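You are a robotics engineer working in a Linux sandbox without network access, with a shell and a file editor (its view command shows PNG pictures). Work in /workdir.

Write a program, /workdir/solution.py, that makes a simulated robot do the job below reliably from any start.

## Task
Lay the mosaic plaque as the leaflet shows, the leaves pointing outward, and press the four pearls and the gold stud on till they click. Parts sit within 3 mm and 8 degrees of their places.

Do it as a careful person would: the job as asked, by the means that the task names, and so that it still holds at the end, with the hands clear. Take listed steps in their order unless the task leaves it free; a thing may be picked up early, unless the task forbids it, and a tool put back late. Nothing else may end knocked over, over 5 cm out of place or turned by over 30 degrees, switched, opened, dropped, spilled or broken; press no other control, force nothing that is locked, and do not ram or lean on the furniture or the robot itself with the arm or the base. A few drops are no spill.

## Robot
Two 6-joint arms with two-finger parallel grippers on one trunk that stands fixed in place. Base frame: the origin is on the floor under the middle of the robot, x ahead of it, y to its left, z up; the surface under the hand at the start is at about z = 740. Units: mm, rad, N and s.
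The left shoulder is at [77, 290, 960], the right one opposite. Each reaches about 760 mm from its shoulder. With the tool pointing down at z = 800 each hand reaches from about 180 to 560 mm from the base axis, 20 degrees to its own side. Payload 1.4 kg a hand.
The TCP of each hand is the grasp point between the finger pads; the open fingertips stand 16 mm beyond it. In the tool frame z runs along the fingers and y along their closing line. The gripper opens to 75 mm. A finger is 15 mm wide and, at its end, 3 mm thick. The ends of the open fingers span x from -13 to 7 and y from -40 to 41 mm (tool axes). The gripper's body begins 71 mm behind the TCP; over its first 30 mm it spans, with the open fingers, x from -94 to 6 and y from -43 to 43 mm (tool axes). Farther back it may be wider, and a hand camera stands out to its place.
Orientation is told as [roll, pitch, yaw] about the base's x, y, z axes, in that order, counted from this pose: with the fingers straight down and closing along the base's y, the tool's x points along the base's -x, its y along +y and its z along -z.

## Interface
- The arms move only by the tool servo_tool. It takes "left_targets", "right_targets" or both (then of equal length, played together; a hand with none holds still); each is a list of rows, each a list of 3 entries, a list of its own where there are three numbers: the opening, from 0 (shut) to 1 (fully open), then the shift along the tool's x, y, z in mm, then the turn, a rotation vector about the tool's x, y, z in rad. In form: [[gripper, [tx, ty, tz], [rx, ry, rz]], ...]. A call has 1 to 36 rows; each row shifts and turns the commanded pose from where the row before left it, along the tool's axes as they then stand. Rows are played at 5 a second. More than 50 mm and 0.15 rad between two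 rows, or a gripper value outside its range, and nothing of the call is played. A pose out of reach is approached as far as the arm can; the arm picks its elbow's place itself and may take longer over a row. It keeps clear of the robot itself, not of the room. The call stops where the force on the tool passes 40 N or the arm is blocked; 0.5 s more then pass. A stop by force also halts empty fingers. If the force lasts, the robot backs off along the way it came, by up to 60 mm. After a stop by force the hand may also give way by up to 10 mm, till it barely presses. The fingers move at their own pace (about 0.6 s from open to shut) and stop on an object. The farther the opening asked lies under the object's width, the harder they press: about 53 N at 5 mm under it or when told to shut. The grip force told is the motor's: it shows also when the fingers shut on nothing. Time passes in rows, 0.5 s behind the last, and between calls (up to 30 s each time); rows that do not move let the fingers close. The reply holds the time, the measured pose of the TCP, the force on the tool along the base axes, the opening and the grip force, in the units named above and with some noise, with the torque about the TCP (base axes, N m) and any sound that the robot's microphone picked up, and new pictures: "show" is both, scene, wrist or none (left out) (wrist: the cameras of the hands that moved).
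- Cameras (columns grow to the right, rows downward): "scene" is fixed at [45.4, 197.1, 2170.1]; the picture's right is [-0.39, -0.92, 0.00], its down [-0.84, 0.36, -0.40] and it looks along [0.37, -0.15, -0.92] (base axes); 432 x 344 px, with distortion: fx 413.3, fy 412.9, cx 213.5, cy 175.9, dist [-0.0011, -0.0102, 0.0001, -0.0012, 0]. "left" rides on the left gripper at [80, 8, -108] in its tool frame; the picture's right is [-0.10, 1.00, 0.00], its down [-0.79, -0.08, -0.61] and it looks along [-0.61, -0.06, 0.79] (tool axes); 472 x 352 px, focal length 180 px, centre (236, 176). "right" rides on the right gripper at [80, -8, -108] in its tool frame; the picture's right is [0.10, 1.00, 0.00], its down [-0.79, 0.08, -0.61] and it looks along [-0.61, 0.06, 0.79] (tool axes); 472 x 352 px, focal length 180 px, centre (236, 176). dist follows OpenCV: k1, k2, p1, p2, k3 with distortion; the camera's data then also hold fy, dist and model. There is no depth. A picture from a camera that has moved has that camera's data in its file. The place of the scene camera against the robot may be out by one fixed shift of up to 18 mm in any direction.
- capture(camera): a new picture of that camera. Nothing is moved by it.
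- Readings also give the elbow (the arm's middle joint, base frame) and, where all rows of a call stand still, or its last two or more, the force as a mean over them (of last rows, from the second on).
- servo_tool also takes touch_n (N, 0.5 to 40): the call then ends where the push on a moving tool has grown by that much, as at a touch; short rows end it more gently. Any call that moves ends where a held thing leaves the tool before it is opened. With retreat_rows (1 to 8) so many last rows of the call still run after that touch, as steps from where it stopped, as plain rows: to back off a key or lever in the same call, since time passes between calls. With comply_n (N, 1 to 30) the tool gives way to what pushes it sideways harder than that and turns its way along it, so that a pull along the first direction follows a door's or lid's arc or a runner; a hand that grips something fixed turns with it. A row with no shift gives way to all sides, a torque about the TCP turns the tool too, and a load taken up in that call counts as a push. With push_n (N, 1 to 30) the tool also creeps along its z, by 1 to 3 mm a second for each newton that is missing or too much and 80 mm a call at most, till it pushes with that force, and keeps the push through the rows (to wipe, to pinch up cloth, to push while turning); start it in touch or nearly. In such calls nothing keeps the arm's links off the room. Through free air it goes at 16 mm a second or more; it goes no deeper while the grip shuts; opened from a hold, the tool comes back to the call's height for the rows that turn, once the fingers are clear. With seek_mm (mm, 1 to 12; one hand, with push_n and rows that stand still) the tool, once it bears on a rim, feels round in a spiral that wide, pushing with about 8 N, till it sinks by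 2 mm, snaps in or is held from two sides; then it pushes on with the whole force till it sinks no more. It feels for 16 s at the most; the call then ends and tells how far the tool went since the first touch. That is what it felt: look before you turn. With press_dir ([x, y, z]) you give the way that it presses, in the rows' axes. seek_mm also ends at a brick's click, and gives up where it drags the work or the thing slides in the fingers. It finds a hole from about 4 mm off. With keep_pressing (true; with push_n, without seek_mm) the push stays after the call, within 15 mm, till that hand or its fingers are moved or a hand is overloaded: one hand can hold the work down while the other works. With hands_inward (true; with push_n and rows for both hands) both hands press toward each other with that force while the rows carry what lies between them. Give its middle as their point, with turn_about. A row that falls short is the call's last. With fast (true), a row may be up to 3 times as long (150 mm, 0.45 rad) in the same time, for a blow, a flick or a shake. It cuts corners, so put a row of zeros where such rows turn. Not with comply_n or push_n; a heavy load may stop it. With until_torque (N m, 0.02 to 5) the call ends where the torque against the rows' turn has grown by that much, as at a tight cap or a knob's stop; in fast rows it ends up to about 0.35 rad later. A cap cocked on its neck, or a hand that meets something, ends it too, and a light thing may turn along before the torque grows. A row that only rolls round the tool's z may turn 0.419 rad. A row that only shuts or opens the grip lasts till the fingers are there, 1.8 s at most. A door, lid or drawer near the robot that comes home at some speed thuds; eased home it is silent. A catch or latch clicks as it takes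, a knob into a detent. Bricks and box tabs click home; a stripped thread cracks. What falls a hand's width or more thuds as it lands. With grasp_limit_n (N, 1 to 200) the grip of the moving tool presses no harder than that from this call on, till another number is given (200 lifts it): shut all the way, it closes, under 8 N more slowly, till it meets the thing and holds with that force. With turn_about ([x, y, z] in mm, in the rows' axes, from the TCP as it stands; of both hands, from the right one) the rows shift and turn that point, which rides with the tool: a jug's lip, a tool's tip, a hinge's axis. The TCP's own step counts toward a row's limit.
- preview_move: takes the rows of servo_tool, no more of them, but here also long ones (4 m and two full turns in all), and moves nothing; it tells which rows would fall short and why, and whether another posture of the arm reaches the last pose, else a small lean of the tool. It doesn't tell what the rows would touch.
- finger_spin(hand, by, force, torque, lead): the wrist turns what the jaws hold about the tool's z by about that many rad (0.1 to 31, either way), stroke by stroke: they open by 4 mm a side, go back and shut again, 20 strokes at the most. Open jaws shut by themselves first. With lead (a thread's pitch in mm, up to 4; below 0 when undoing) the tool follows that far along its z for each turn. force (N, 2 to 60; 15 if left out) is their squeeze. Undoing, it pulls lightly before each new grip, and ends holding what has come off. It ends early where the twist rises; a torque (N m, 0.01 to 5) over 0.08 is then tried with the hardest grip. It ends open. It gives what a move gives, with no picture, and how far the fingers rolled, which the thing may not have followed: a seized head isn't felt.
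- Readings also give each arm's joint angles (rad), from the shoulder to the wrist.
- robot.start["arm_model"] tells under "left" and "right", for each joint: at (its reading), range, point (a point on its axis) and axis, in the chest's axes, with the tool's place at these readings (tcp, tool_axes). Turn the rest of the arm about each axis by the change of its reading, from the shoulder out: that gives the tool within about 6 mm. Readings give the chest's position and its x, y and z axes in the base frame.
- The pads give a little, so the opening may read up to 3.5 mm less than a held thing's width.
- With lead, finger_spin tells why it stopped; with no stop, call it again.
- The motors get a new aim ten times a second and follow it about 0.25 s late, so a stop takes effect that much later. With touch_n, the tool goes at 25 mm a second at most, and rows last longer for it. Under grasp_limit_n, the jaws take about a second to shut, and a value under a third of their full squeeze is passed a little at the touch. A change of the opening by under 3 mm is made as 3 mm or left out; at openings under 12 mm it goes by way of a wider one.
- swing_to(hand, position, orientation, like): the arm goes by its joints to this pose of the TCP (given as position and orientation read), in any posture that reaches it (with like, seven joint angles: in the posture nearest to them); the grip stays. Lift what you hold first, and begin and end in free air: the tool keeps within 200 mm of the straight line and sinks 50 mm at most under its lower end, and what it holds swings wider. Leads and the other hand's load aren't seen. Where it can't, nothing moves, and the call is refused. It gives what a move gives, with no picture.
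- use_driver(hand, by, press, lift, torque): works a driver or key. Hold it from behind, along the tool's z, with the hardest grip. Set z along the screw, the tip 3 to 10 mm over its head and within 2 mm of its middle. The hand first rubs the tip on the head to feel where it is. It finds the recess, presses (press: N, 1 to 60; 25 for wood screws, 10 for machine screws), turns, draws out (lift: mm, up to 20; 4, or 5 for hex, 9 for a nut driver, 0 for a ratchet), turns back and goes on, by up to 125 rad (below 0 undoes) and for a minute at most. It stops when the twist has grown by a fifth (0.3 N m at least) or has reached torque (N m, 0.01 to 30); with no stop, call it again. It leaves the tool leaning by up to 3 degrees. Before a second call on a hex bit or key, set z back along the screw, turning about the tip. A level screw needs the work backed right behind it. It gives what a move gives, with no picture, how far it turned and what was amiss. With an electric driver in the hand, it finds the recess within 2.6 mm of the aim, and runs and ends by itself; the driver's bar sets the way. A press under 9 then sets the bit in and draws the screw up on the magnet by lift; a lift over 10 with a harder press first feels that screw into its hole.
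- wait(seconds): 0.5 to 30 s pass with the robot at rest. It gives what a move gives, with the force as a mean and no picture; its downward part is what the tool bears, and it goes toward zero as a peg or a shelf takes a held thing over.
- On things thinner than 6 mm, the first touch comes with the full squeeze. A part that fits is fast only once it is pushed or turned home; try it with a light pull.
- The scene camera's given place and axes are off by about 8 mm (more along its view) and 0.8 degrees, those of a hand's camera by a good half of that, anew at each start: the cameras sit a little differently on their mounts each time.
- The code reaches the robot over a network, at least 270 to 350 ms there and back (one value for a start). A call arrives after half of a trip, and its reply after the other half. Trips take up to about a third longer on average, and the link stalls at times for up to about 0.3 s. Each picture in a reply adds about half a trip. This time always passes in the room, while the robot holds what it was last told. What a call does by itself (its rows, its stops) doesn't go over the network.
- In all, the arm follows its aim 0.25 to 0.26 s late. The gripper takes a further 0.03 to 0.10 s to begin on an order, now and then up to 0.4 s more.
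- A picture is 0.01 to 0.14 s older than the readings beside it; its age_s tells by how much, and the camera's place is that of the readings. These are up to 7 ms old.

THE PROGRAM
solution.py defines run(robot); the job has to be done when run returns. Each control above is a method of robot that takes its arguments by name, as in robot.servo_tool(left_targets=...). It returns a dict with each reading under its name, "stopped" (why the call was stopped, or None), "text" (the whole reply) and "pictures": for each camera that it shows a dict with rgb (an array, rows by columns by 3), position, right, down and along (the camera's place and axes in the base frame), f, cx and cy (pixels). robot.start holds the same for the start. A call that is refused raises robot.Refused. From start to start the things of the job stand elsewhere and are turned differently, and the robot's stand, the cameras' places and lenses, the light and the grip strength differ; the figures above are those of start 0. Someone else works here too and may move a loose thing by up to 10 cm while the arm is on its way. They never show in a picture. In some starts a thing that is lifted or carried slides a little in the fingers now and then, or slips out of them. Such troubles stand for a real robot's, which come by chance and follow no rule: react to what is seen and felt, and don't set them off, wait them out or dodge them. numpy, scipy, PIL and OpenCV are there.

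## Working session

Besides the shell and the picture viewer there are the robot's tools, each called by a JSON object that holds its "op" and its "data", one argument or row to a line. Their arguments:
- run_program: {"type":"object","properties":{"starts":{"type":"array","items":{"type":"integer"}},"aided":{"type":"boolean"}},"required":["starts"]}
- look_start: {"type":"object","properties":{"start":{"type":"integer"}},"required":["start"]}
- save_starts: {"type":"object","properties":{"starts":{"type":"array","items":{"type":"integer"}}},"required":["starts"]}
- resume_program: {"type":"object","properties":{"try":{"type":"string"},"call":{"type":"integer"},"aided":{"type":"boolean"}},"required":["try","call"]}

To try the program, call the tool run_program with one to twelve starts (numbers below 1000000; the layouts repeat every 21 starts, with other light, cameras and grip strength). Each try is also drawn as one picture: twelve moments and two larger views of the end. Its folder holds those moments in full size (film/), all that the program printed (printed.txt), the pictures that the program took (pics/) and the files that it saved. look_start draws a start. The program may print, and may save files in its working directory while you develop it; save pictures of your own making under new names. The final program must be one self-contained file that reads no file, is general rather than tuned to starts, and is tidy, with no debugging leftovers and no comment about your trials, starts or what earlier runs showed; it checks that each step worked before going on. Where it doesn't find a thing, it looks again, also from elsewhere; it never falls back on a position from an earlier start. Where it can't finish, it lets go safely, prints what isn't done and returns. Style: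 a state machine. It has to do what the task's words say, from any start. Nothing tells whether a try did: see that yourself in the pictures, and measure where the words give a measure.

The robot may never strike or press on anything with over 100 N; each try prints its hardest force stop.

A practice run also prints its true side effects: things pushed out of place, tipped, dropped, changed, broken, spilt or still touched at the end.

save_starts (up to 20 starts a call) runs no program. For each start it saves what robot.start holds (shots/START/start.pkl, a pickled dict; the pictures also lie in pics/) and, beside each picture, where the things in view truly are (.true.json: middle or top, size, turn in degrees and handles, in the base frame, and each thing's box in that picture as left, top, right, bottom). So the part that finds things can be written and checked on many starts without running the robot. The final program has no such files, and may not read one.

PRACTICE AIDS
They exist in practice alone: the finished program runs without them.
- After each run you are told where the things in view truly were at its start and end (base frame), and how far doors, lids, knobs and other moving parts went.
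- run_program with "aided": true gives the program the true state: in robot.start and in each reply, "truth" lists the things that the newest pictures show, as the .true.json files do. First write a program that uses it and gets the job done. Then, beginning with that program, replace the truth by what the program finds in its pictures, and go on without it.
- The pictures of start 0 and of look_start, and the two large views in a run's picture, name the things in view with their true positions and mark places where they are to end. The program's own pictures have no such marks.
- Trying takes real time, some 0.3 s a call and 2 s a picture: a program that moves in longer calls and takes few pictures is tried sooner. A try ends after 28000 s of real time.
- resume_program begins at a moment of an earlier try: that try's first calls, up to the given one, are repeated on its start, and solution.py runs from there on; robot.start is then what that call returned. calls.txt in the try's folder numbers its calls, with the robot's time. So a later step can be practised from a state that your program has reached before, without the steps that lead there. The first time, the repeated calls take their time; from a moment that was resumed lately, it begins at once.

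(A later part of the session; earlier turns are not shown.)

```bash
cd /workdir; wc -l src/*; cat src/i_plan*; cat src/j_job*
```

```text
    78 src/a_math.py
   115 src/b2_parts.py
   101 src/b_shape.py
   255 src/c_fit.py
    61 src/d_kin.py
   211 src/e_world.py
   190 src/f_arm.py
   130 src/g_find.py
   229 src/h_scout.py
   185 src/i_plan.py
   514 src/j_job.py
  2069 total


# ---------------------------------------------------------------------------
# Choosing grasps, and places on the table where a part can be grasped anew
# ---------------------------------------------------------------------------

TIP_LENGTH, TIP_HALF_WIDTH = 4.0, 5.4
LEANS = np.radians([-32, -24, -12, 0, 8, 16, 23, 29, 34, 38, 41])
STEEP_LEANS = np.radians([46, 52, 58, 64])
HEADINGS = np.arange(32) * np.pi / 16
GRASP_ROOM = 14.0
CAMERA_HULL = 27 * unit(np.array([(0, 0, -1.0), (1, 0, -1), (-1, 0, -1), (0, 1, -1), (0, -1, -1)]))
REGRASP_COST, EASY = 4.0, 5.0
RANDOM = np.random.default_rng(0)
SPOTS = np.array([(x, y) for x in (300, 350, 400) for y in range(-300, 301, 50)], float)


def pinch(lean, heading, floor, point=(0, 0)):
    """The hand's pose that pinches above the point, with the fingers' lowest corner at the floor."""
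    depth = TIP_LENGTH * np.cos(lean) + TIP_HALF_WIDTH * abs(np.sin(lean))
    return pose((*point, floor + depth), leaning(lean, heading)) @ pose(-PINCH)


class Grasps:
    """Hand poses in a part's axes, each with its width and with how far the part is from sitting square in the jaws."""

    def __init__(self, entries):
        self.hands, self.widths, self.skews, self.costs = (np.array(column) for column in zip(*entries))


def knob_skew(kind, heading):
    first, period = {"pegged": (heading, 1), "daisy": (np.pi / 8, np.pi / 4),
                     "clover": (np.pi / 4, np.pi / 2), "leaf": (0, np.pi)}[kind]
    return abs(wrap(heading - first, period))


def grasps_for(kind):
    if kind == "lattice":
        return Grasps((pinch(lean, heading, -3, -back * CELL_STEP * np.sqrt(2) * np.array([np.cos(heading), np.sin(heading)])),
                       2 * np.sqrt(2) * CELL_STEP - CELL_SIDE, 0, 2 * back)
                      for lean in LEANS[3:] for heading in HEADINGS[4::8] for back in (0, 1))
    if kind in TILE_COLOURS:
        return Grasps((pinch(lean, heading, PLATE_HEIGHT + 3), 2 * np.abs(KNOBS[kind] @ (-np.sin(heading), np.cos(heading))).max(),
                       knob_skew(kind, heading), 3 * knob_skew(kind, heading) + (lean < 0))
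                      for lean in np.r_[LEANS[2:], STEEP_LEANS] for heading in HEADINGS)
    radius = CAP_RADII[kind]
    lying = inverse(lying_pose((0, 0, radius), 0))
    entries = []
    for floor, cost in ((3.5, 0), (6.5, 1.5)):
        entries += [(pinch(lean, 0, floor), 2 * radius, 0, cost + (lean < 0)) for lean in LEANS[2:]]
        entries += [(lying @ pinch(lean, heading, floor, (-2, 0)), 2 * radius + 3 * abs(np.sin(2 * heading)), 1,
                     cost + 3 * abs(wrap(heading, np.pi))) for lean in LEANS for heading in HEADINGS[::2]]
    return Grasps(entries)


GRASPS = {kind: grasps_for(kind) for kind in SHAPES if kind != "base"}


def spins(place, angles):
    return np.array([place @ flat_pose(0, 0, 0, angle) for angle in angles])


def like_poses(kind, place):
    """The poses of a loose part from which its grasps are counted."""
    if kind not in CAP_COLOURS:
        return place[None]
    if tilt_of(place) < np.pi / 4:
        return spins(place, HEADINGS)
    return spins(place, [np.arctan2(-place[2, 1], -place[2, 0])])


def stations(kind, spot):
    """Poses at which a part may be let go over a spot, and by how much it then has to tip to stand."""
    if kind in TILE_COLOURS:
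        outward = min((spot - shoulder[:2] for shoulder in SHOULDERS.values()), key=np.linalg.norm)
        headings, yaws = [np.arctan2(*outward[::-1])], HEADINGS[::2] if kind == "leaf" else HEADINGS[:8:2]
    else:
        headings, yaws = HEADINGS[::2], [0]
    entries = [(flat_pose(0, 0, 0, heading) @ pose(axes=rotation((0, tip, 0)) @ rotation(UP * yaw)), tip)
               for tip in np.radians([0, 12, 24]) for heading in headings for yaw in yaws]
    if kind in CAP_COLOURS:
        entries += [(flat_pose(0, 0, 0, heading) @ pose(axes=rotation((0, -tip, 0))), tip)
                    for tip in np.radians([12, 24]) for heading in headings]
        entries += [(lying_pose((0, 0, 0), heading), 0) for heading in headings]
    return [(pose((*spot, TABLE - apply(place, SHAPES[kind].vertices)[:, 2].min())) @ place, tip) for place, tip in entries]


def hand_points(arm, hands, opening):
    """Points on the fingertips, on the gripper's body and under the camera, for one hand pose or many."""
    rings = finger_rings(opening)
    local = np.r_[rings[:, :3].reshape(-1, 3), rings[:, :2].mean(1).reshape(-1, 3), HAND_HULL[3:5], [arm.mount[:3, 3]]]
    points = apply_each(hands, local)
    return np.concatenate([points[..., :-1, :], points[..., -1:, :] + CAMERA_HULL], -2)


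class Planner:
    """Finds the cheapest way to get a part of one kind onto one of its open seats."""

    def __init__(self, arms, scout, kind, seats):
        self.arms, self.scout, self.kind = list(arms), scout, kind
        self.grasps = GRASPS[kind]
        self.heights = self.blurred_heights()
        self.seats = [seat for seat in seats for _ in seat.turns]
        self.turns = np.concatenate([seat.turns for seat in seats])
        self.goals = np.concatenate([spins(seat.pose, seat.turns) for seat in seats])
        self.values = np.array([seat.delay for seat in self.seats])
        self.onward = self.strains(self.goals) + self.values[:, None] + 20 * self.grasps.skews
        self.onward = self.onward.min(1)
        self.direct = kind != "lattice"

    def blurred_heights(self, without=None):
        return cv2.dilate(self.scout.heights(without), np.ones((3, 3), np.uint8))

    def strain(self, arm, hands, heights):
        """How awkward each hand pose is for the arm; infinite where it is out of reach."""
        costs = np.full(hands.shape[:-2], np.inf)
        usable = (hands[..., 2, 2] < -0.68) & (np.abs(hands[..., 2, 1]) < 0.5)
        hands = hands[usable]
        room = arm.room(hands)
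        outward = unit(hands[:, :2, 3] - SHOULDERS[arm.side][:2])
        swing = np.arctan2(np.sum(outward * hands[:, :2, 1], 1), -np.sum(outward * hands[:, :2, 0], 1))
        points = hand_points(arm, hands, self.grasps.widths.min() + GRASP_ROOM)
        squeeze = np.clip(1 - (points[..., 2] - heights[ground_cells(points)]).min(-1), 0, None)
        cost = ((np.arccos(np.minimum(-hands[:, 2, 2], 1)) / 0.55) ** 4 + (hands[:, 2, 1] / 0.25) ** 2 + 2 * squeeze
                + (np.clip(0.3 - room, 0, None) / 0.18) ** 2 + (swing / 2) ** 2)
        costs[usable] = np.where(room > 0.02, cost, np.inf)
        return costs

    def strains(self, places, heights=None):
        """The strain for each arm, place and grasp."""
        hands = places[:, None] @ self.grasps.hands
        return np.array([self.strain(arm, hands, self.heights if heights is None else heights) for arm in self.arms])

    def add_stations(self):
        """Also allow for putting the part down on the way, to grasp it anew."""
        self.direct = False
        free = cv2.distanceTransform((self.heights <= TABLE).astype(np.uint8), cv2.DIST_L2, 3) * GROUND_STEP
        crowding = np.clip(55 - free[ground_cells(SPOTS)], 0, None) / 10
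        radii = np.array([np.linalg.norm(SPOTS - SHOULDERS[arm.side][:2], axis=1) for arm in self.arms])
        chosen = np.argsort(crowding + np.abs(radii - 400).max(0) / 60)[:5]
        chosen = chosen[crowding[chosen] < 2.8]
        if not len(chosen):
            return
        places, tips = (np.array(column) for column in zip(*[entry for spot in SPOTS[chosen] for entry in stations(self.kind, spot)]))
        strains, tips = self.strains(places), tips[:len(tips) // len(chosen)]
        for _ in range(2):
            values = (strains + self.grasps.costs + self.onward[:, None]).min((0, 2)).reshape(len(chosen), -1)
            if self.kind in CAP_COLOURS:
                values[:, :-16] = values[:, :16].min(1, keepdims=True)
            else:
                values = np.tile(values[:, tips == 0], 3)
            values = (values + REGRASP_COST + 3 * tips + crowding[chosen, None]).ravel()
            self.onward = np.minimum(self.onward, (strains + values[:, None]).min(1))
        self.goals, self.values = np.concatenate([self.goals, places]), np.r_[self.values, values]

    def pick(self, things, whim):
        """The part to take next, with the arm, the hand's pose in the part's axes and the width of its best grasp.

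        things maps each part to a cost of its own. With a whim above 0 the costs are blurred by that much, so that
        a failed grasp is not simply repeated.
        """
        plans = []
        for thing, extra in things.items():
            places = like_poses(thing.kind, thing.pose)
            costs = self.strains(places, self.blurred_heights(thing)) + self.grasps.costs + self.onward[:, None]
            arm, place, grasp = index = np.unravel_index(np.argmin(costs + whim * RANDOM.random(costs.shape)), costs.shape)
            plans.append((costs[index] + extra, costs[index], thing, self.arms[arm],
                          inverse(thing.pose) @ places[place] @ self.grasps.hands[grasp], self.grasps.widths[grasp]))
        best = min(plans, key=lambda plan: plan[0])
        if self.direct and (best[1] > 2 * EASY or things[best[2]] > min(things.values()) + EASY):
            self.add_stations()
            return self.pick(things, whim)
        return best[1:]

    def put(self, arm, anew):
        """The cost and the best goal for the part in hand: a seat and a turn on it, or else a pose on the table."""
        costs = self.strain(arm, self.goals @ inverse(arm.load.grip), self.heights) + self.values
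        costs[:len(self.seats)] += 20 * arm.load.skew + 100 * anew
        best = int(np.argmin(costs))
        if self.direct and costs[best] > 1.5 * EASY:
            self.add_stations()
            return self.put(arm, anew)
        if best < len(self.seats):
            return costs[best], self.seats[best], self.turns[best]
        return costs[best], None, self.goals[best]


# ---------------------------------------------------------------------------
# The job
# ---------------------------------------------------------------------------

ORDER = ("lattice", "pearl", "pegged", "daisy", "leaf", "clover", "stud")
PARKING = {"left": pose((300, 430, 930), leaning(0, 0)), "right": pose((300, -430, 930), leaning(0, 0))}
SURVEY = {"left": ((560, 340), (440, 460), (400, 300), (290, 130)),
          "right": ((280, -20), (290, -200), (330, -370), (470, -350), (470, -120), (610, -60), (630, -210), (620, -370))}
# Finger gap, distance, swing and lean of the looks at the base that calibrate an arm.
CALIBRATION = ((75, 330, 0, 0.1), (30, 270, 0.7, 0.1), (60, 260, -0.7, 0.35), (20, 230, 0, 0.55), (45, 260, 0, -0.1))
SEARCH_POINTS = np.array([(x, y) for y in (-400, -240, -80, 90, 260, 430, 560) for x in (290, 460, 630)], float)
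SEARCH_LOOKS = 70
# How far above its seat a part stops if it misses the hole or the pegs.
RIMS = {"lattice": PEG_HEIGHT, **dict.fromkeys(TILE_COLOURS, LATTICE_HEIGHT), **dict.fromkeys(CAP_COLOURS, 7.0)}
# Below these heights it has found its way in.
DEPTHS = {"lattice": 7.0, **dict.fromkeys(TILE_COLOURS, 2.2), **dict.fromkeys(CAP_COLOURS, 4.3)}
GRIP_FORCES = {"lattice": 40, **dict.fromkeys(TILE_COLOURS, 25), **dict.fromkeys(CAP_COLOURS, 45)}
# Steps in the hand's axes by which a held part may be off, or may have slipped.
NUDGES = np.array([(0, 0, 0, 0, 0, 0), (1, 0, 0.8, 0, 0, 0), (-1, 0, -0.8, 0, 0, 0), (0, 0, 0, 0, 0, 0.04), (0, 0, 0, 0, 0, -0.04)])
SLIPS = np.array([(x, 0, z, 0, turn, 0) for x in (-4, 0, 4) for z in (-2.5, 0, 2.5, 5) for turn in (-0.3, -0.15, 0, 0.15, 0.3)])
# A part is circled over its seat, out to these radii, till it drops in; later tries shift and turn it a little.
SPIRAL = np.minimum(np.arange(1, 20) / 14, 1)[:, None] * np.c_[np.cos(0.8 * np.arange(1, 20)), np.sin(0.8 * np.arange(1, 20))]
SPIRAL_RADII = {"lattice": 0.0, **dict.fromkeys(TILE_COLOURS, 3.2), **dict.fromkeys(CAP_COLOURS, 2.2)}
INSERT_TRIES = ((0, 0), (0, 0.014), (0, -0.014), (-1.5, 0), (1.5, 0))
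MOST_FAILURES = 16
PRESS_FORCES = (12, 16, 20, 23)


class Seat:
    """A place of the plaque, given on the part that carries it."""

    def __init__(self, world, kind, carrier, position, turns):
        self.world, self.kind, self.carrier = world, kind, carrier
        self.offset, self.turns = pose(position), np.array(turns)
        self.done = False
        self.votes = self.delay = 0.0

    @property
    def pose(self):
        return self.world.find(self.carrier).pose @ self.offset


def all_seats(world):
    quarters = HEADINGS[::8]
    seats = [Seat(world, "lattice", "base", (0, 0, 0), quarters)]
    seats += [Seat(world, "pearl", "base", (*peg, LATTICE_HEIGHT), HEADINGS) for peg in PEGS]
    seats += [Seat(world, kind, "lattice", (x, y, 0), [np.arctan2(y, x)] if kind == "leaf" else quarters)
              for kind, cells in CELLS.items() for x, y in cells]
    return seats + [Seat(world, "stud", "lattice", (0, 0, KNOB_HEIGHT), HEADINGS)]


class Load(Thing):
    """A part in the fingers; grip is its pose in the hand's axes."""

    def __init__(self, kind, grip, width, skew=0.0):
        super().__init__(kind, grip)
        self.grip, self.width = grip, width
        self.doubt = self.spread(np.array([1.0, 0.6, 0.8, 0.025, 0.04, 0.04]))
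        self.skew, self.score, self.failures = skew, 0.0, 0

    def spread(self, steps):
        """The covariance, in the part's axes, of independent steps in the hand's axes about the pinch."""
        shared = twist_map(inverse(self.grip) @ pose(PINCH)) * steps * np.repeat([1, min(1, 50 / self.shape.radius)], 3)
        return shared @ shared.T

    def slipped(self, step):
        return pose(PINCH) @ step_pose(step) @ pose(-PINCH) @ self.grip


def raised(place, height):
    return pose(UP * height) @ place


def viewpoint(arm, point, distance, swing, lean, stretched=False):
    """The reachable hand pose that comes nearest to the wished view of a point."""
    bearing = np.arctan2(*(point - SHOULDERS[arm.side])[1::-1])
    options = np.array(np.meshgrid(distance * np.array([1, 1.15, 1.35, 1.6]), swing + np.array([0, -0.3, 0.3, -0.6, 0.6, -1, 1]),
                                   np.radians(np.arange(-30, 46, 5)), (-0.33, -0.5, -0.65))).reshape(4, -1).T
    hands = np.array([pose(point, leaning(tilt, bearing + off)) @ pose(-apply(arm.mount, far * unit(np.array([0, slope, 1]))))
                      for far, off, tilt, slope in options])
    costs = np.abs(options - (distance, swing, lean, -0.33)) @ (0.008, 1, 1, 2)
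    if stretched:
        costs += 8 * (arm.world.rough_joints(arm.side, hands @ arm.mount)[:, 2] + 1)
    costs[(arm.room(hands) < (0.03 if stretched else 0.1)) | (hands[:, 2, 3] < point[2] + 42)] = np.inf
    if np.isinf(costs.min()):
        raise Trouble(f"the {arm.side} arm has no view of {point.round()}")
< truncated lines 287-397 >
...eat, shifted and turned in the seat's axes."""
        return self.seat.pose @ flat_pose(*shift, height, self.turn + yaw) @ inverse(self.arm.load.grip)

    def load_offset(self):
        return pose_step(inverse(self.seat.pose @ flat_pose(0, 0, 0, self.turn)) @ self.arm.hand @ self.arm.load.grip)

    def loose(self):
        return [thing for thing in self.world.things if thing.kind == self.kind and not thing.placed]

    def stack(self):
        return [thing for thing in self.world.things if thing.placed or thing.kind == "base"]

    def nearest_arm(self, point):
        return min(self.arms.values(), key=lambda arm: np.linalg.norm(point - SHOULDERS[arm.side]) - 80 * (arm is self.arm))

    def open_seats(self):
        kind = next((kind for kind in ORDER for seat in self.seats if seat.kind == kind and not seat.done), None)
        return [seat for seat in self.seats if seat.kind == kind and not seat.done]

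    def planner(self, kind):
        seats = [seat for seat in self.seats if seat.kind == kind and not seat.done]
        for seat in seats:
            seat.delay = (700 - seat.pose[0, 3]) / 200
        return Planner(self.arms.values(), self.scout, kind, seats)

    # States

    def calibrate(self):
        """Each arm learns its errors from a few looks at the base, and then looks over its side of the table."""
        for arm in self.arms.values():
            self.use(arm)
            for gap, distance, swing, lean in CALIBRATION:
                base = self.world.find("base")
                point = base.position if base else np.array([450, 100, TABLE + BASE_HEIGHT])
                arm.opening = gap
                view = self.travel(viewpoint(arm, point, distance, swing, lean))
                arm.find_fingers(view)
                if len(arm.finger_views) == 1:
                    self.world.observe_mount(arm.side, arm.mount, (1, 1, 1.5, 0.01, 0.01, 0.01))
                    view.camera = self.world.camera(arm.side, view.joints)
                self.study(view)
            arm.opening = FULL_GAP
            self.study(self.travel(viewpoint(arm, point, 260, 0, 0.1, stretched=True)))
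            arm.calibrated = True
            for point in SURVEY[arm.side]:
                self.look(np.r_[point, TABLE + BOARD])
        return self.choose

    def choose(self):
        """Pick the part for the next step, and the hand and the grasp for it."""
        seats = self.open_seats()
        if not seats:
            return self.finish
        self.kind = seats[0].kind
        if self.dropped is not None:
            return self.find_dropped
        if self.kind == "stud" and not self.inspected:
            return self.inspect
        if not self.loose():
            return self.search
        things = {thing: -thing.trust - 50 * self.scout.on_plaque(thing) for thing in self.loose()}
        cost, self.thing, arm, self.grasp_pose, self.width = self.planner(self.kind).pick(things, 2 * max(self.failures - 1, 0))
        if np.isinf(cost):
            self.scout.forget(self.thing)
            raise Trouble(f"no grasp for the {self.kind}")
        self.use(arm)
        return self.approach

    def find_dropped(self):
        """Look round the place where a part was last let go or lost, since it may lie in the way."""
        point, self.dropped = self.dropped, None
        self.use(self.nearest_arm(point))
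        self.arm.opening = FULL_GAP
        for distance, swing in ((190, 0), (190, 0.7), (260, -0.7)):
            if any(np.linalg.norm(thing.position - point) < 60 for thing in self.loose()):
                break
            self.look(point, distance, swing)
        return self.choose

    def search(self):
        """Look closer at what might have been the missing part, then all over the table from new angles."""
        leads = np.array([point for kind, point in self.scout.leads if kind == self.kind]).reshape(-1, 3)
        self.searches += 1
        if self.searches > SEARCH_LOOKS:
            return self.finish
        if len(leads) and self.searches % 3:
            near = np.linalg.norm(leads[:, None] - leads, axis=2) < 30
            point, distance = leads[near[np.argmax(near.sum(1))]].mean(0), 185
        else:
            self.sweeps += 1
            points = SEARCH_POINTS[np.argsort(SEARCH_POINTS[:, 1] * (-1 if self.kind in ("lattice", "pearl") else 1))]
            point, distance = np.r_[points[self.sweeps % len(points)], TABLE + BOARD], 300 if self.kind == "lattice" else 225
        self.use(self.nearest_arm(point))
        self.arm.opening = FULL_GAP
        self.look(point, distance, (0, 0.5, -0.5)[self.searches % 3])
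        self.scout.leads = [lead for lead in self.scout.leads if np.linalg.norm(lead[1] - point) > 30]
        return self.choose

    def approach(self):
        """Look at the part from just above its grasp, and plan anew if it is not as it seemed."""
        arm, thing, planned = self.arm, self.thing, self.thing.pose
        arm.opening = min(self.width + GRASP_ROOM, FULL_GAP)
        view = self.study(self.travel(raised(thing.pose @ self.grasp_pose, 40)), thing)
        if thing.last_view is not view:
            self.scout.forget(thing)
            raise Trouble(f"the {self.kind} is not where it was")
        change = pose_step(inverse(planned) @ thing.pose)
        if np.linalg.norm(change[:3]) > 3.5 or np.linalg.norm(change[3:]) > 0.12:
            self.replans += 1
            if self.replans < 4:
                return self.choose
        return self.grasp

    def grasp(self):
        arm, thing, self.replans = self.arm, self.thing, 0
        self.servo(lambda: thing.pose @ self.grasp_pose, 2.2, 3, thing)
        if thing not in self.world.things:
            raise Trouble(f"the {self.kind} has gone out of sight")
        miss = apply(arm.hand, PINCH) - apply(thing.pose @ self.grasp_pose, PINCH)
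        if miss[2] > (2.2 if self.kind in CAP_COLOURS else 3.5):
            self.scout.obstacles += [apply(arm.hand, rings[0]) for rings in finger_rings(arm.gap)]
            raise Trouble(f"the fingers do not get down beside the {self.kind}")
        if np.linalg.norm(miss) > 5:
            raise Trouble(f"the hand does not get to the {self.kind}")
        grip = inverse(arm.hand) @ thing.pose
        self.world.remove(thing)
        self.dropped = middle_of(thing)
        if self.kind == "lattice" and not self.scout.on_plaque(thing):
            self.scout.obstacles.append(apply(thing.pose, np.c_[square(LATTICE_SIDE), np.zeros(4)]))
        view = arm.grip(0, self.above(22), GRIP_FORCES[self.kind])
        if arm.gap < self.width - 8:
            raise Trouble(f"the grasp missed the {self.kind}")
        pinched = apply(grip @ self.grasp_pose, PINCH)
        arm.load = Load(thing.kind, pose((0, -pinched[1], 0)) @ grip, arm.gap, float(thing.lying))
        self.dropped = None
        self.study(view)
        return self.carry

    def carry(self):
        """Take the part over its seat, or to a free spot if it needs another grasp first."""
        arm = self.arm
        cost, self.seat, goal = self.planner(self.kind).put(arm, arm.load.failures > 1)
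        if np.isinf(cost):
            raise Trouble(f"no place for the {self.kind}")
        if self.seat is None:
            self.station = goal
            return self.set_down
        self.turn, carrier = goal, self.world.find(self.seat.carrier)
        view = self.study(self.travel(self.seated(RIMS[self.kind] + 13)))
        return self.insert if carrier.last_view is view else self.find_plaque

    def find_plaque(self):
        carrier = self.world.find(self.seat.carrier)
        for swing in (0, 0.6, -0.6):
            view = self.look(carrier.position, 300, swing)
            if carrier.last_view is view or self.scout.relocate(view, carrier):
                return self.carry
        raise Trouble("the plaque is not to be seen")

    def insert(self):
        """Lower the part with a light, trembling hand, again and again till it sinks below the rim that could stop it."""
        arm, rim, carrier = self.arm, RIMS[self.kind], self.world.find(self.seat.carrier)
        arm.heard = ""
        for attempt, (shift, yaw) in enumerate(INSERT_TRIES):
            if attempt or self.kind not in TILE_COLOURS or self.miss(self.seated(rim + 13)) > 2.5:
                self.servo(lambda: self.seated(rim + 5), 2.2, 2, carrier)
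            self.lower(attempt, shift, yaw)
            self.world.loosen(self.stack(), (0.8, 0.8, 0, 0, 0, 0.006))
            if self.load_offset()[2] > rim / 2 - 1.3:
                self.study(arm.capture(), carrier)
            if self.load_offset()[2] < DEPTHS[self.kind]:
                return self.press if self.kind in CAP_COLOURS else self.release
        arm.load.failures += 1
        raise Trouble(f"the {self.kind} does not go in")

    def lower(self, attempt, shift, yaw):
        arm, rim = self.arm, RIMS[self.kind]
        centre = shift * unit(arm.mount[:3, 3] * (1, 0, 0) @ arm.hand[:3, :3].T @ self.seat.pose[:3, :2])

        def pushing(height, at=0):
            return arm.bearing(self.seated(height, centre + at, yaw), -1.5 * UP)

        radius = SPIRAL_RADII[self.kind] + 0.3 * attempt
        spiral = [(pushing(rim - 0.5, radius * point), 1) for point in SPIRAL] if radius else []
        arm.glide((arm.joints_for(self.seated(rim + 1.5, centre, yaw)), 3), (pushing(rim - 0.5), 4), *spiral,
                  (pushing(rim - 6), 5 if radius else 12), *[(pushing(2), 6)] * (rim > 8), tremble=0.7)

    def press(self):
        """Push the cap straight down, harder and harder, till it is heard to snap."""
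        arm = self.arm

        def snapped():
            return arm.heard.rfind("snap") > arm.heard.rfind("pop")

        for force in PRESS_FORCES:
            if snapped():
                break
            arm.glide((arm.bearing(self.seated(), -force * UP), 4), tremble=0.3)
        arm.glide((arm.bearing(self.seated(), -3 * UP), 5), tremble=0)
        if not snapped():
            raise Trouble(f"the {self.kind} did not click on")
        return self.release

    def release(self):
        """Let go, and look whether the part sits in its place."""
        seat, carrier = self.seat, self.world.find(self.seat.carrier)
        offset = seat.offset @ flat_pose(0, 0, 0, self.turn)
        self.searches = 0
        if self.kind == "lattice":
            view = self.let_go()
            carrier.shape = COVERED_BASE
            lattice = self.world.add("lattice", carrier.pose @ offset, (1.5, 1.5, 3, 0.03, 0.03, 0.02))
            self.study(view)
            error = pose_step(inverse(carrier.pose @ offset) @ lattice.pose)
            seat.done = lattice.placed = lattice.last_view is view and np.abs(error * (1, 1, 1, 80, 80, 80)).max() < 2.5
            if not seat.done:
                raise Trouble("the lattice does not sit on the base")
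            self.world.tie(lattice, carrier, offset, (0.4, 0.4, 0.2, 0.002, 0.002, 0.004))
        else:
            seat.done, seat.votes, self.scout.laid[seat] = True, 0.0, offset
            view = self.study(self.let_go())
            if self.kind in TILE_COLOURS:
                seat.votes = self.scout.sits(view, seat)
                self.verify([seat], seat.pose[:3, 3])
        self.failures = 0
        return self.choose

    def verify(self, seats, point):
        """Look at laid tiles from several sides till each is seen flat in its cell; one that is not has to be laid anew."""
        for swing in (0, 0.7, -0.7):
            unsure = [seat for seat in seats if -1.5 < seat.votes < 1]
            if unsure:
                self.arm.opening = FULL_GAP
                view = self.look(point, 175, swing)
                for seat in unsure:
                    seat.votes += self.scout.sits(view, seat)
        for seat in seats:
            if seat.votes < 0:
                seat.done, self.inspected, self.dropped = False, False, seat.pose[:3, 3] + 8 * UP
                del self.scout.laid[seat]
                raise Trouble(f"a {seat.kind} tile does not sit in its cell")

    def let_go(self):
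        arm, opening = self.arm, self.arm.gap + GRASP_ROOM
        arm.load = None
        try:
            return arm.grip(opening, self.above(45))
        except Trouble:
            return arm.grip(opening, self.above(45))

    def set_down(self):
        """Put the part on the table, to grasp it anew."""
        arm = self.arm
        hand = self.station @ inverse(arm.load.grip)
        self.study(self.travel(raised(hand, 12)))
        hand = self.station @ inverse(arm.load.grip)
        arm.glide((arm.bearing(hand, -2 * UP), 8))
        self.dropped = apply(arm.hand @ arm.load.grip, arm.load.shape.middle)
        self.study(self.let_go())
        return self.choose

    def recover(self):
        """Rise from whatever went wrong, and go on with the part if it is still in the fingers."""
        arm = self.arm
        self.failures += 1
        if self.failures >= MOST_FAILURES:
            return self.finish
        if arm.load:
            arm.play([arm.aim] * 4)
        if arm.load and not self.holding():
            self.dropped = np.r_[apply(arm.hand, PINCH)[:2], TABLE + BASE_HEIGHT]
            arm.load = None
        if not arm.load:
            arm.grip(max(arm.gap + GRASP_ROOM, 30))
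        if arm.hand[2, 3] < TABLE + 90:
            self.study(arm.move(self.above(30), picture=True))
        if not arm.load:
            return self.choose
        arm.load.failures += 1
        return self.carry

    def above(self, height):
        """A hand pose over the present one, drawn back if the arm is near the end of its reach."""
        arm = self.arm
        hands = np.array([arm.from_polar(arm.polar(arm.hand) + (0, shift, height, 0, 0, 0)) for shift in (0, -8, 8, -16, 16, -30)])
        return hands[np.argmax(arm.room(hands) > 0.02)]

    def inspect(self):
        """Look all tiles over once more before the stud goes on."""
        seats = [seat for seat in self.seats if seat.kind in TILE_COLOURS]
        for seat in seats:
            seat.votes = 0.5 * (seat.votes >= 1)
        self.inspected = True
        self.verify(seats, self.world.find("lattice").position)
        return self.choose

    def finish(self):
        """Let go of what is still held, take the hand away, and tell what is not done."""
        arm = self.arm
        try:
            if arm.load:
                arm.play(arm.course(raised(arm.hand, TABLE - self.lowest(arm.hand)), pace=5), touch_n=8)
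        except Trouble:
            pass
        try:
            if arm.load:
                self.let_go()
            self.travel(PARKING[arm.side], picture=False, settle=False)
        except Trouble as trouble:
            print(trouble)
        missing = [seat.kind for seat in self.seats if not seat.done]
        print("Not laid: " + ", ".join(missing) if missing else "The plaque is laid.")


def run(robot):
    Job(robot).run()
```

```bash
cd /workdir; sed -n 98,215p src/j_job.py
```

```text
        self.arms = {side: Arm(robot, side, self.world) for side in SHOULDERS}
        self.seats = all_seats(self.world)
        self.arm = self.arms["right"]
        self.kind = self.thing = self.seat = self.dropped = None
        self.searches = self.sweeps = self.failures = self.replans = 0
        self.inspected = False

    def run(self):
        state = self.calibrate
        while state:
            state = self.step(state)

    def step(self, state):
        try:
            return state()
        except (Trouble, ValueError, cv2.error) as trouble:
            print(f"{state.__name__}: {trouble}")
            return None if state == self.finish else self.recover

    # Moving and looking

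    def use(self, arm):
        if arm is not self.arm:
            self.travel(PARKING[self.arm.side], picture=False, settle=False)
            self.arm = arm

    def lowest(self, hand):
        low = hand_points(self.arm, hand, self.arm.gap)[:, 2].min()
        load = self.arm.load
        return min(low, apply(hand @ load.grip, load.shape.vertices)[:, 2].min()) if load else low

    def travel(self, goal, picture=True, settle=True):
        """Go to a hand pose by way of a height that clears what stands in between."""
        arm, start = self.arm, self.arm.hand
        ends = arm.polar(start), arm.polar(goal)
        way = np.array([arm.from_polar(values) for values in np.linspace(*ends, 30)])
        width = 45 + (arm.load.shape.radius if arm.load else 0)
        swept = np.zeros(GROUND.shape[:2], np.uint8)
        for points in (way[:, :3, 3], (way @ arm.mount)[:, :3, 3]):
            cv2.polylines(swept, [np.int32(ground_cells(points)).T[:, ::-1]], False, 1, int(2 * width / GROUND_STEP))
        ceiling = self.scout.heights()[swept > 0].max() + (14 if arm.calibrated else 60)
        above = [raised(hand, ceiling - self.lowest(hand)) for hand in (start, goal) if self.lowest(hand) < ceiling - 3]
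        return arm.move(*above, goal, picture=picture, settle=settle)

    def study(self, view, focus=None):
        if self.arm.load:
            if not self.holding():
                raise Trouble(f"the {self.kind} has left the fingers")
            self.check_load(view)
        self.scout.study(view, focus)
        return view

    def look(self, point, distance=230, swing=0.0, lean=0.1, focus=None):
        return self.study(self.travel(viewpoint(self.arm, point, distance, swing, lean)), focus)

    def holding(self):
        return self.arm.gap > 0.55 * self.arm.load.width

    def check_load(self, view):
        """Measure how the part sits in the fingers, and look wider if it seems to have slipped."""
        arm, load = self.arm, self.arm.load
        hand = view.camera @ inverse(arm.mount)
        load.pose = hand @ load.grip
        others = [(shape, place, 1) for shape, place, _ in self.scout.surroundings(view, load)]

        def best_fit(steps, slack):
            fits = [fit_pose([(view, load.shape)], hand @ load.slipped(step), slack, FINE, others, 2, load.pose) for step in steps]
            return min(fits, key=lambda fit: fit.misfit)

        doubt = load.doubt + load.spread(np.array([0.3, 0.15, 0.3, 0.004, 0.015, 0.008]))
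        wide = load.spread(np.array([4, 1, 4, 0.08, 0.25, 0.2]))
        fit = best_fit(NUDGES, 4 * doubt + load.spread(np.array([1, 0.5, 1, 0.02, 0.04, 0.04])))
        if fit.score < max(HELD_SCORE[load.kind], load.score - 0.15):
            far_fit = best_fit(SLIPS, wide)
            if far_fit.misfit < fit.misfit - 0.05:
                fit, doubt = far_fit, wide
        load.fit, load.score = fit, fit.score
        if fit.score < HELD_SCORE[load.kind]:
            return
        soften = np.linalg.inv(np.eye(6) + fit.information @ fit_bias(view, load, 2.0))
        information = soften @ fit.information
        pull = soften @ (fit.information @ pose_step(inverse(load.pose) @ fit.pose) + fit.pull)
        if pull @ np.linalg.solve(information + information @ doubt @ information + 1e-6 * np.eye(6), pull) > 25:
            doubt = wide
        load.doubt = np.linalg.inv(information + np.linalg.inv(doubt))
        load.grip = load.grip @ step_pose(load.doubt @ pull)

    def miss(self, goal):
        """By how many mm the hand is off a pose."""
        error = pose_step(inverse(goal) @ self.arm.hand)
        lever = self.arm.load.shape.radius if self.arm.load else 20
        return max(np.linalg.norm(error[:3]), lever * np.linalg.norm(error[3:]) / 1.5)

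    def servo(self, goal, tolerance, tries, focus):
        """Move and look till the hand stands at the pose that goal() gives."""
        for _ in range(tries):
            self.study(self.arm.move(goal(), picture=True), focus)
            if self.miss(goal()) < tolerance:
                break

    def seated(self, height=0.0, shift=(0, 0), yaw=0.0):
        """The hand's pose at which its load is this far above the seat, shifted and turned in the seat's axes."""
        return self.seat.pose @ flat_pose(*shift, height, self.turn + yaw) @ inverse(self.arm.load.grip)

    def load_offset(self):
        return pose_step(inverse(self.seat.pose @ flat_pose(0, 0, 0, self.turn)) @ self.arm.hand @ self.arm.load.grip)

    def loose(self):
        return [thing for thing in self.world.things if thing.kind == self.kind and not thing.placed]

    def stack(self):
        return [thing for thing in self.world.things if thing.placed or thing.kind == "base"]

    def nearest_arm(self, point):
        return min(self.arms.values(), key=lambda arm: np.linalg.norm(point - SHOULDERS[arm.side]) - 80 * (arm is self.arm))

    def open_seats(self):
        kind = next((kind for kind in ORDER for seat in self.seats if seat.kind == kind and not seat.done), None)
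```

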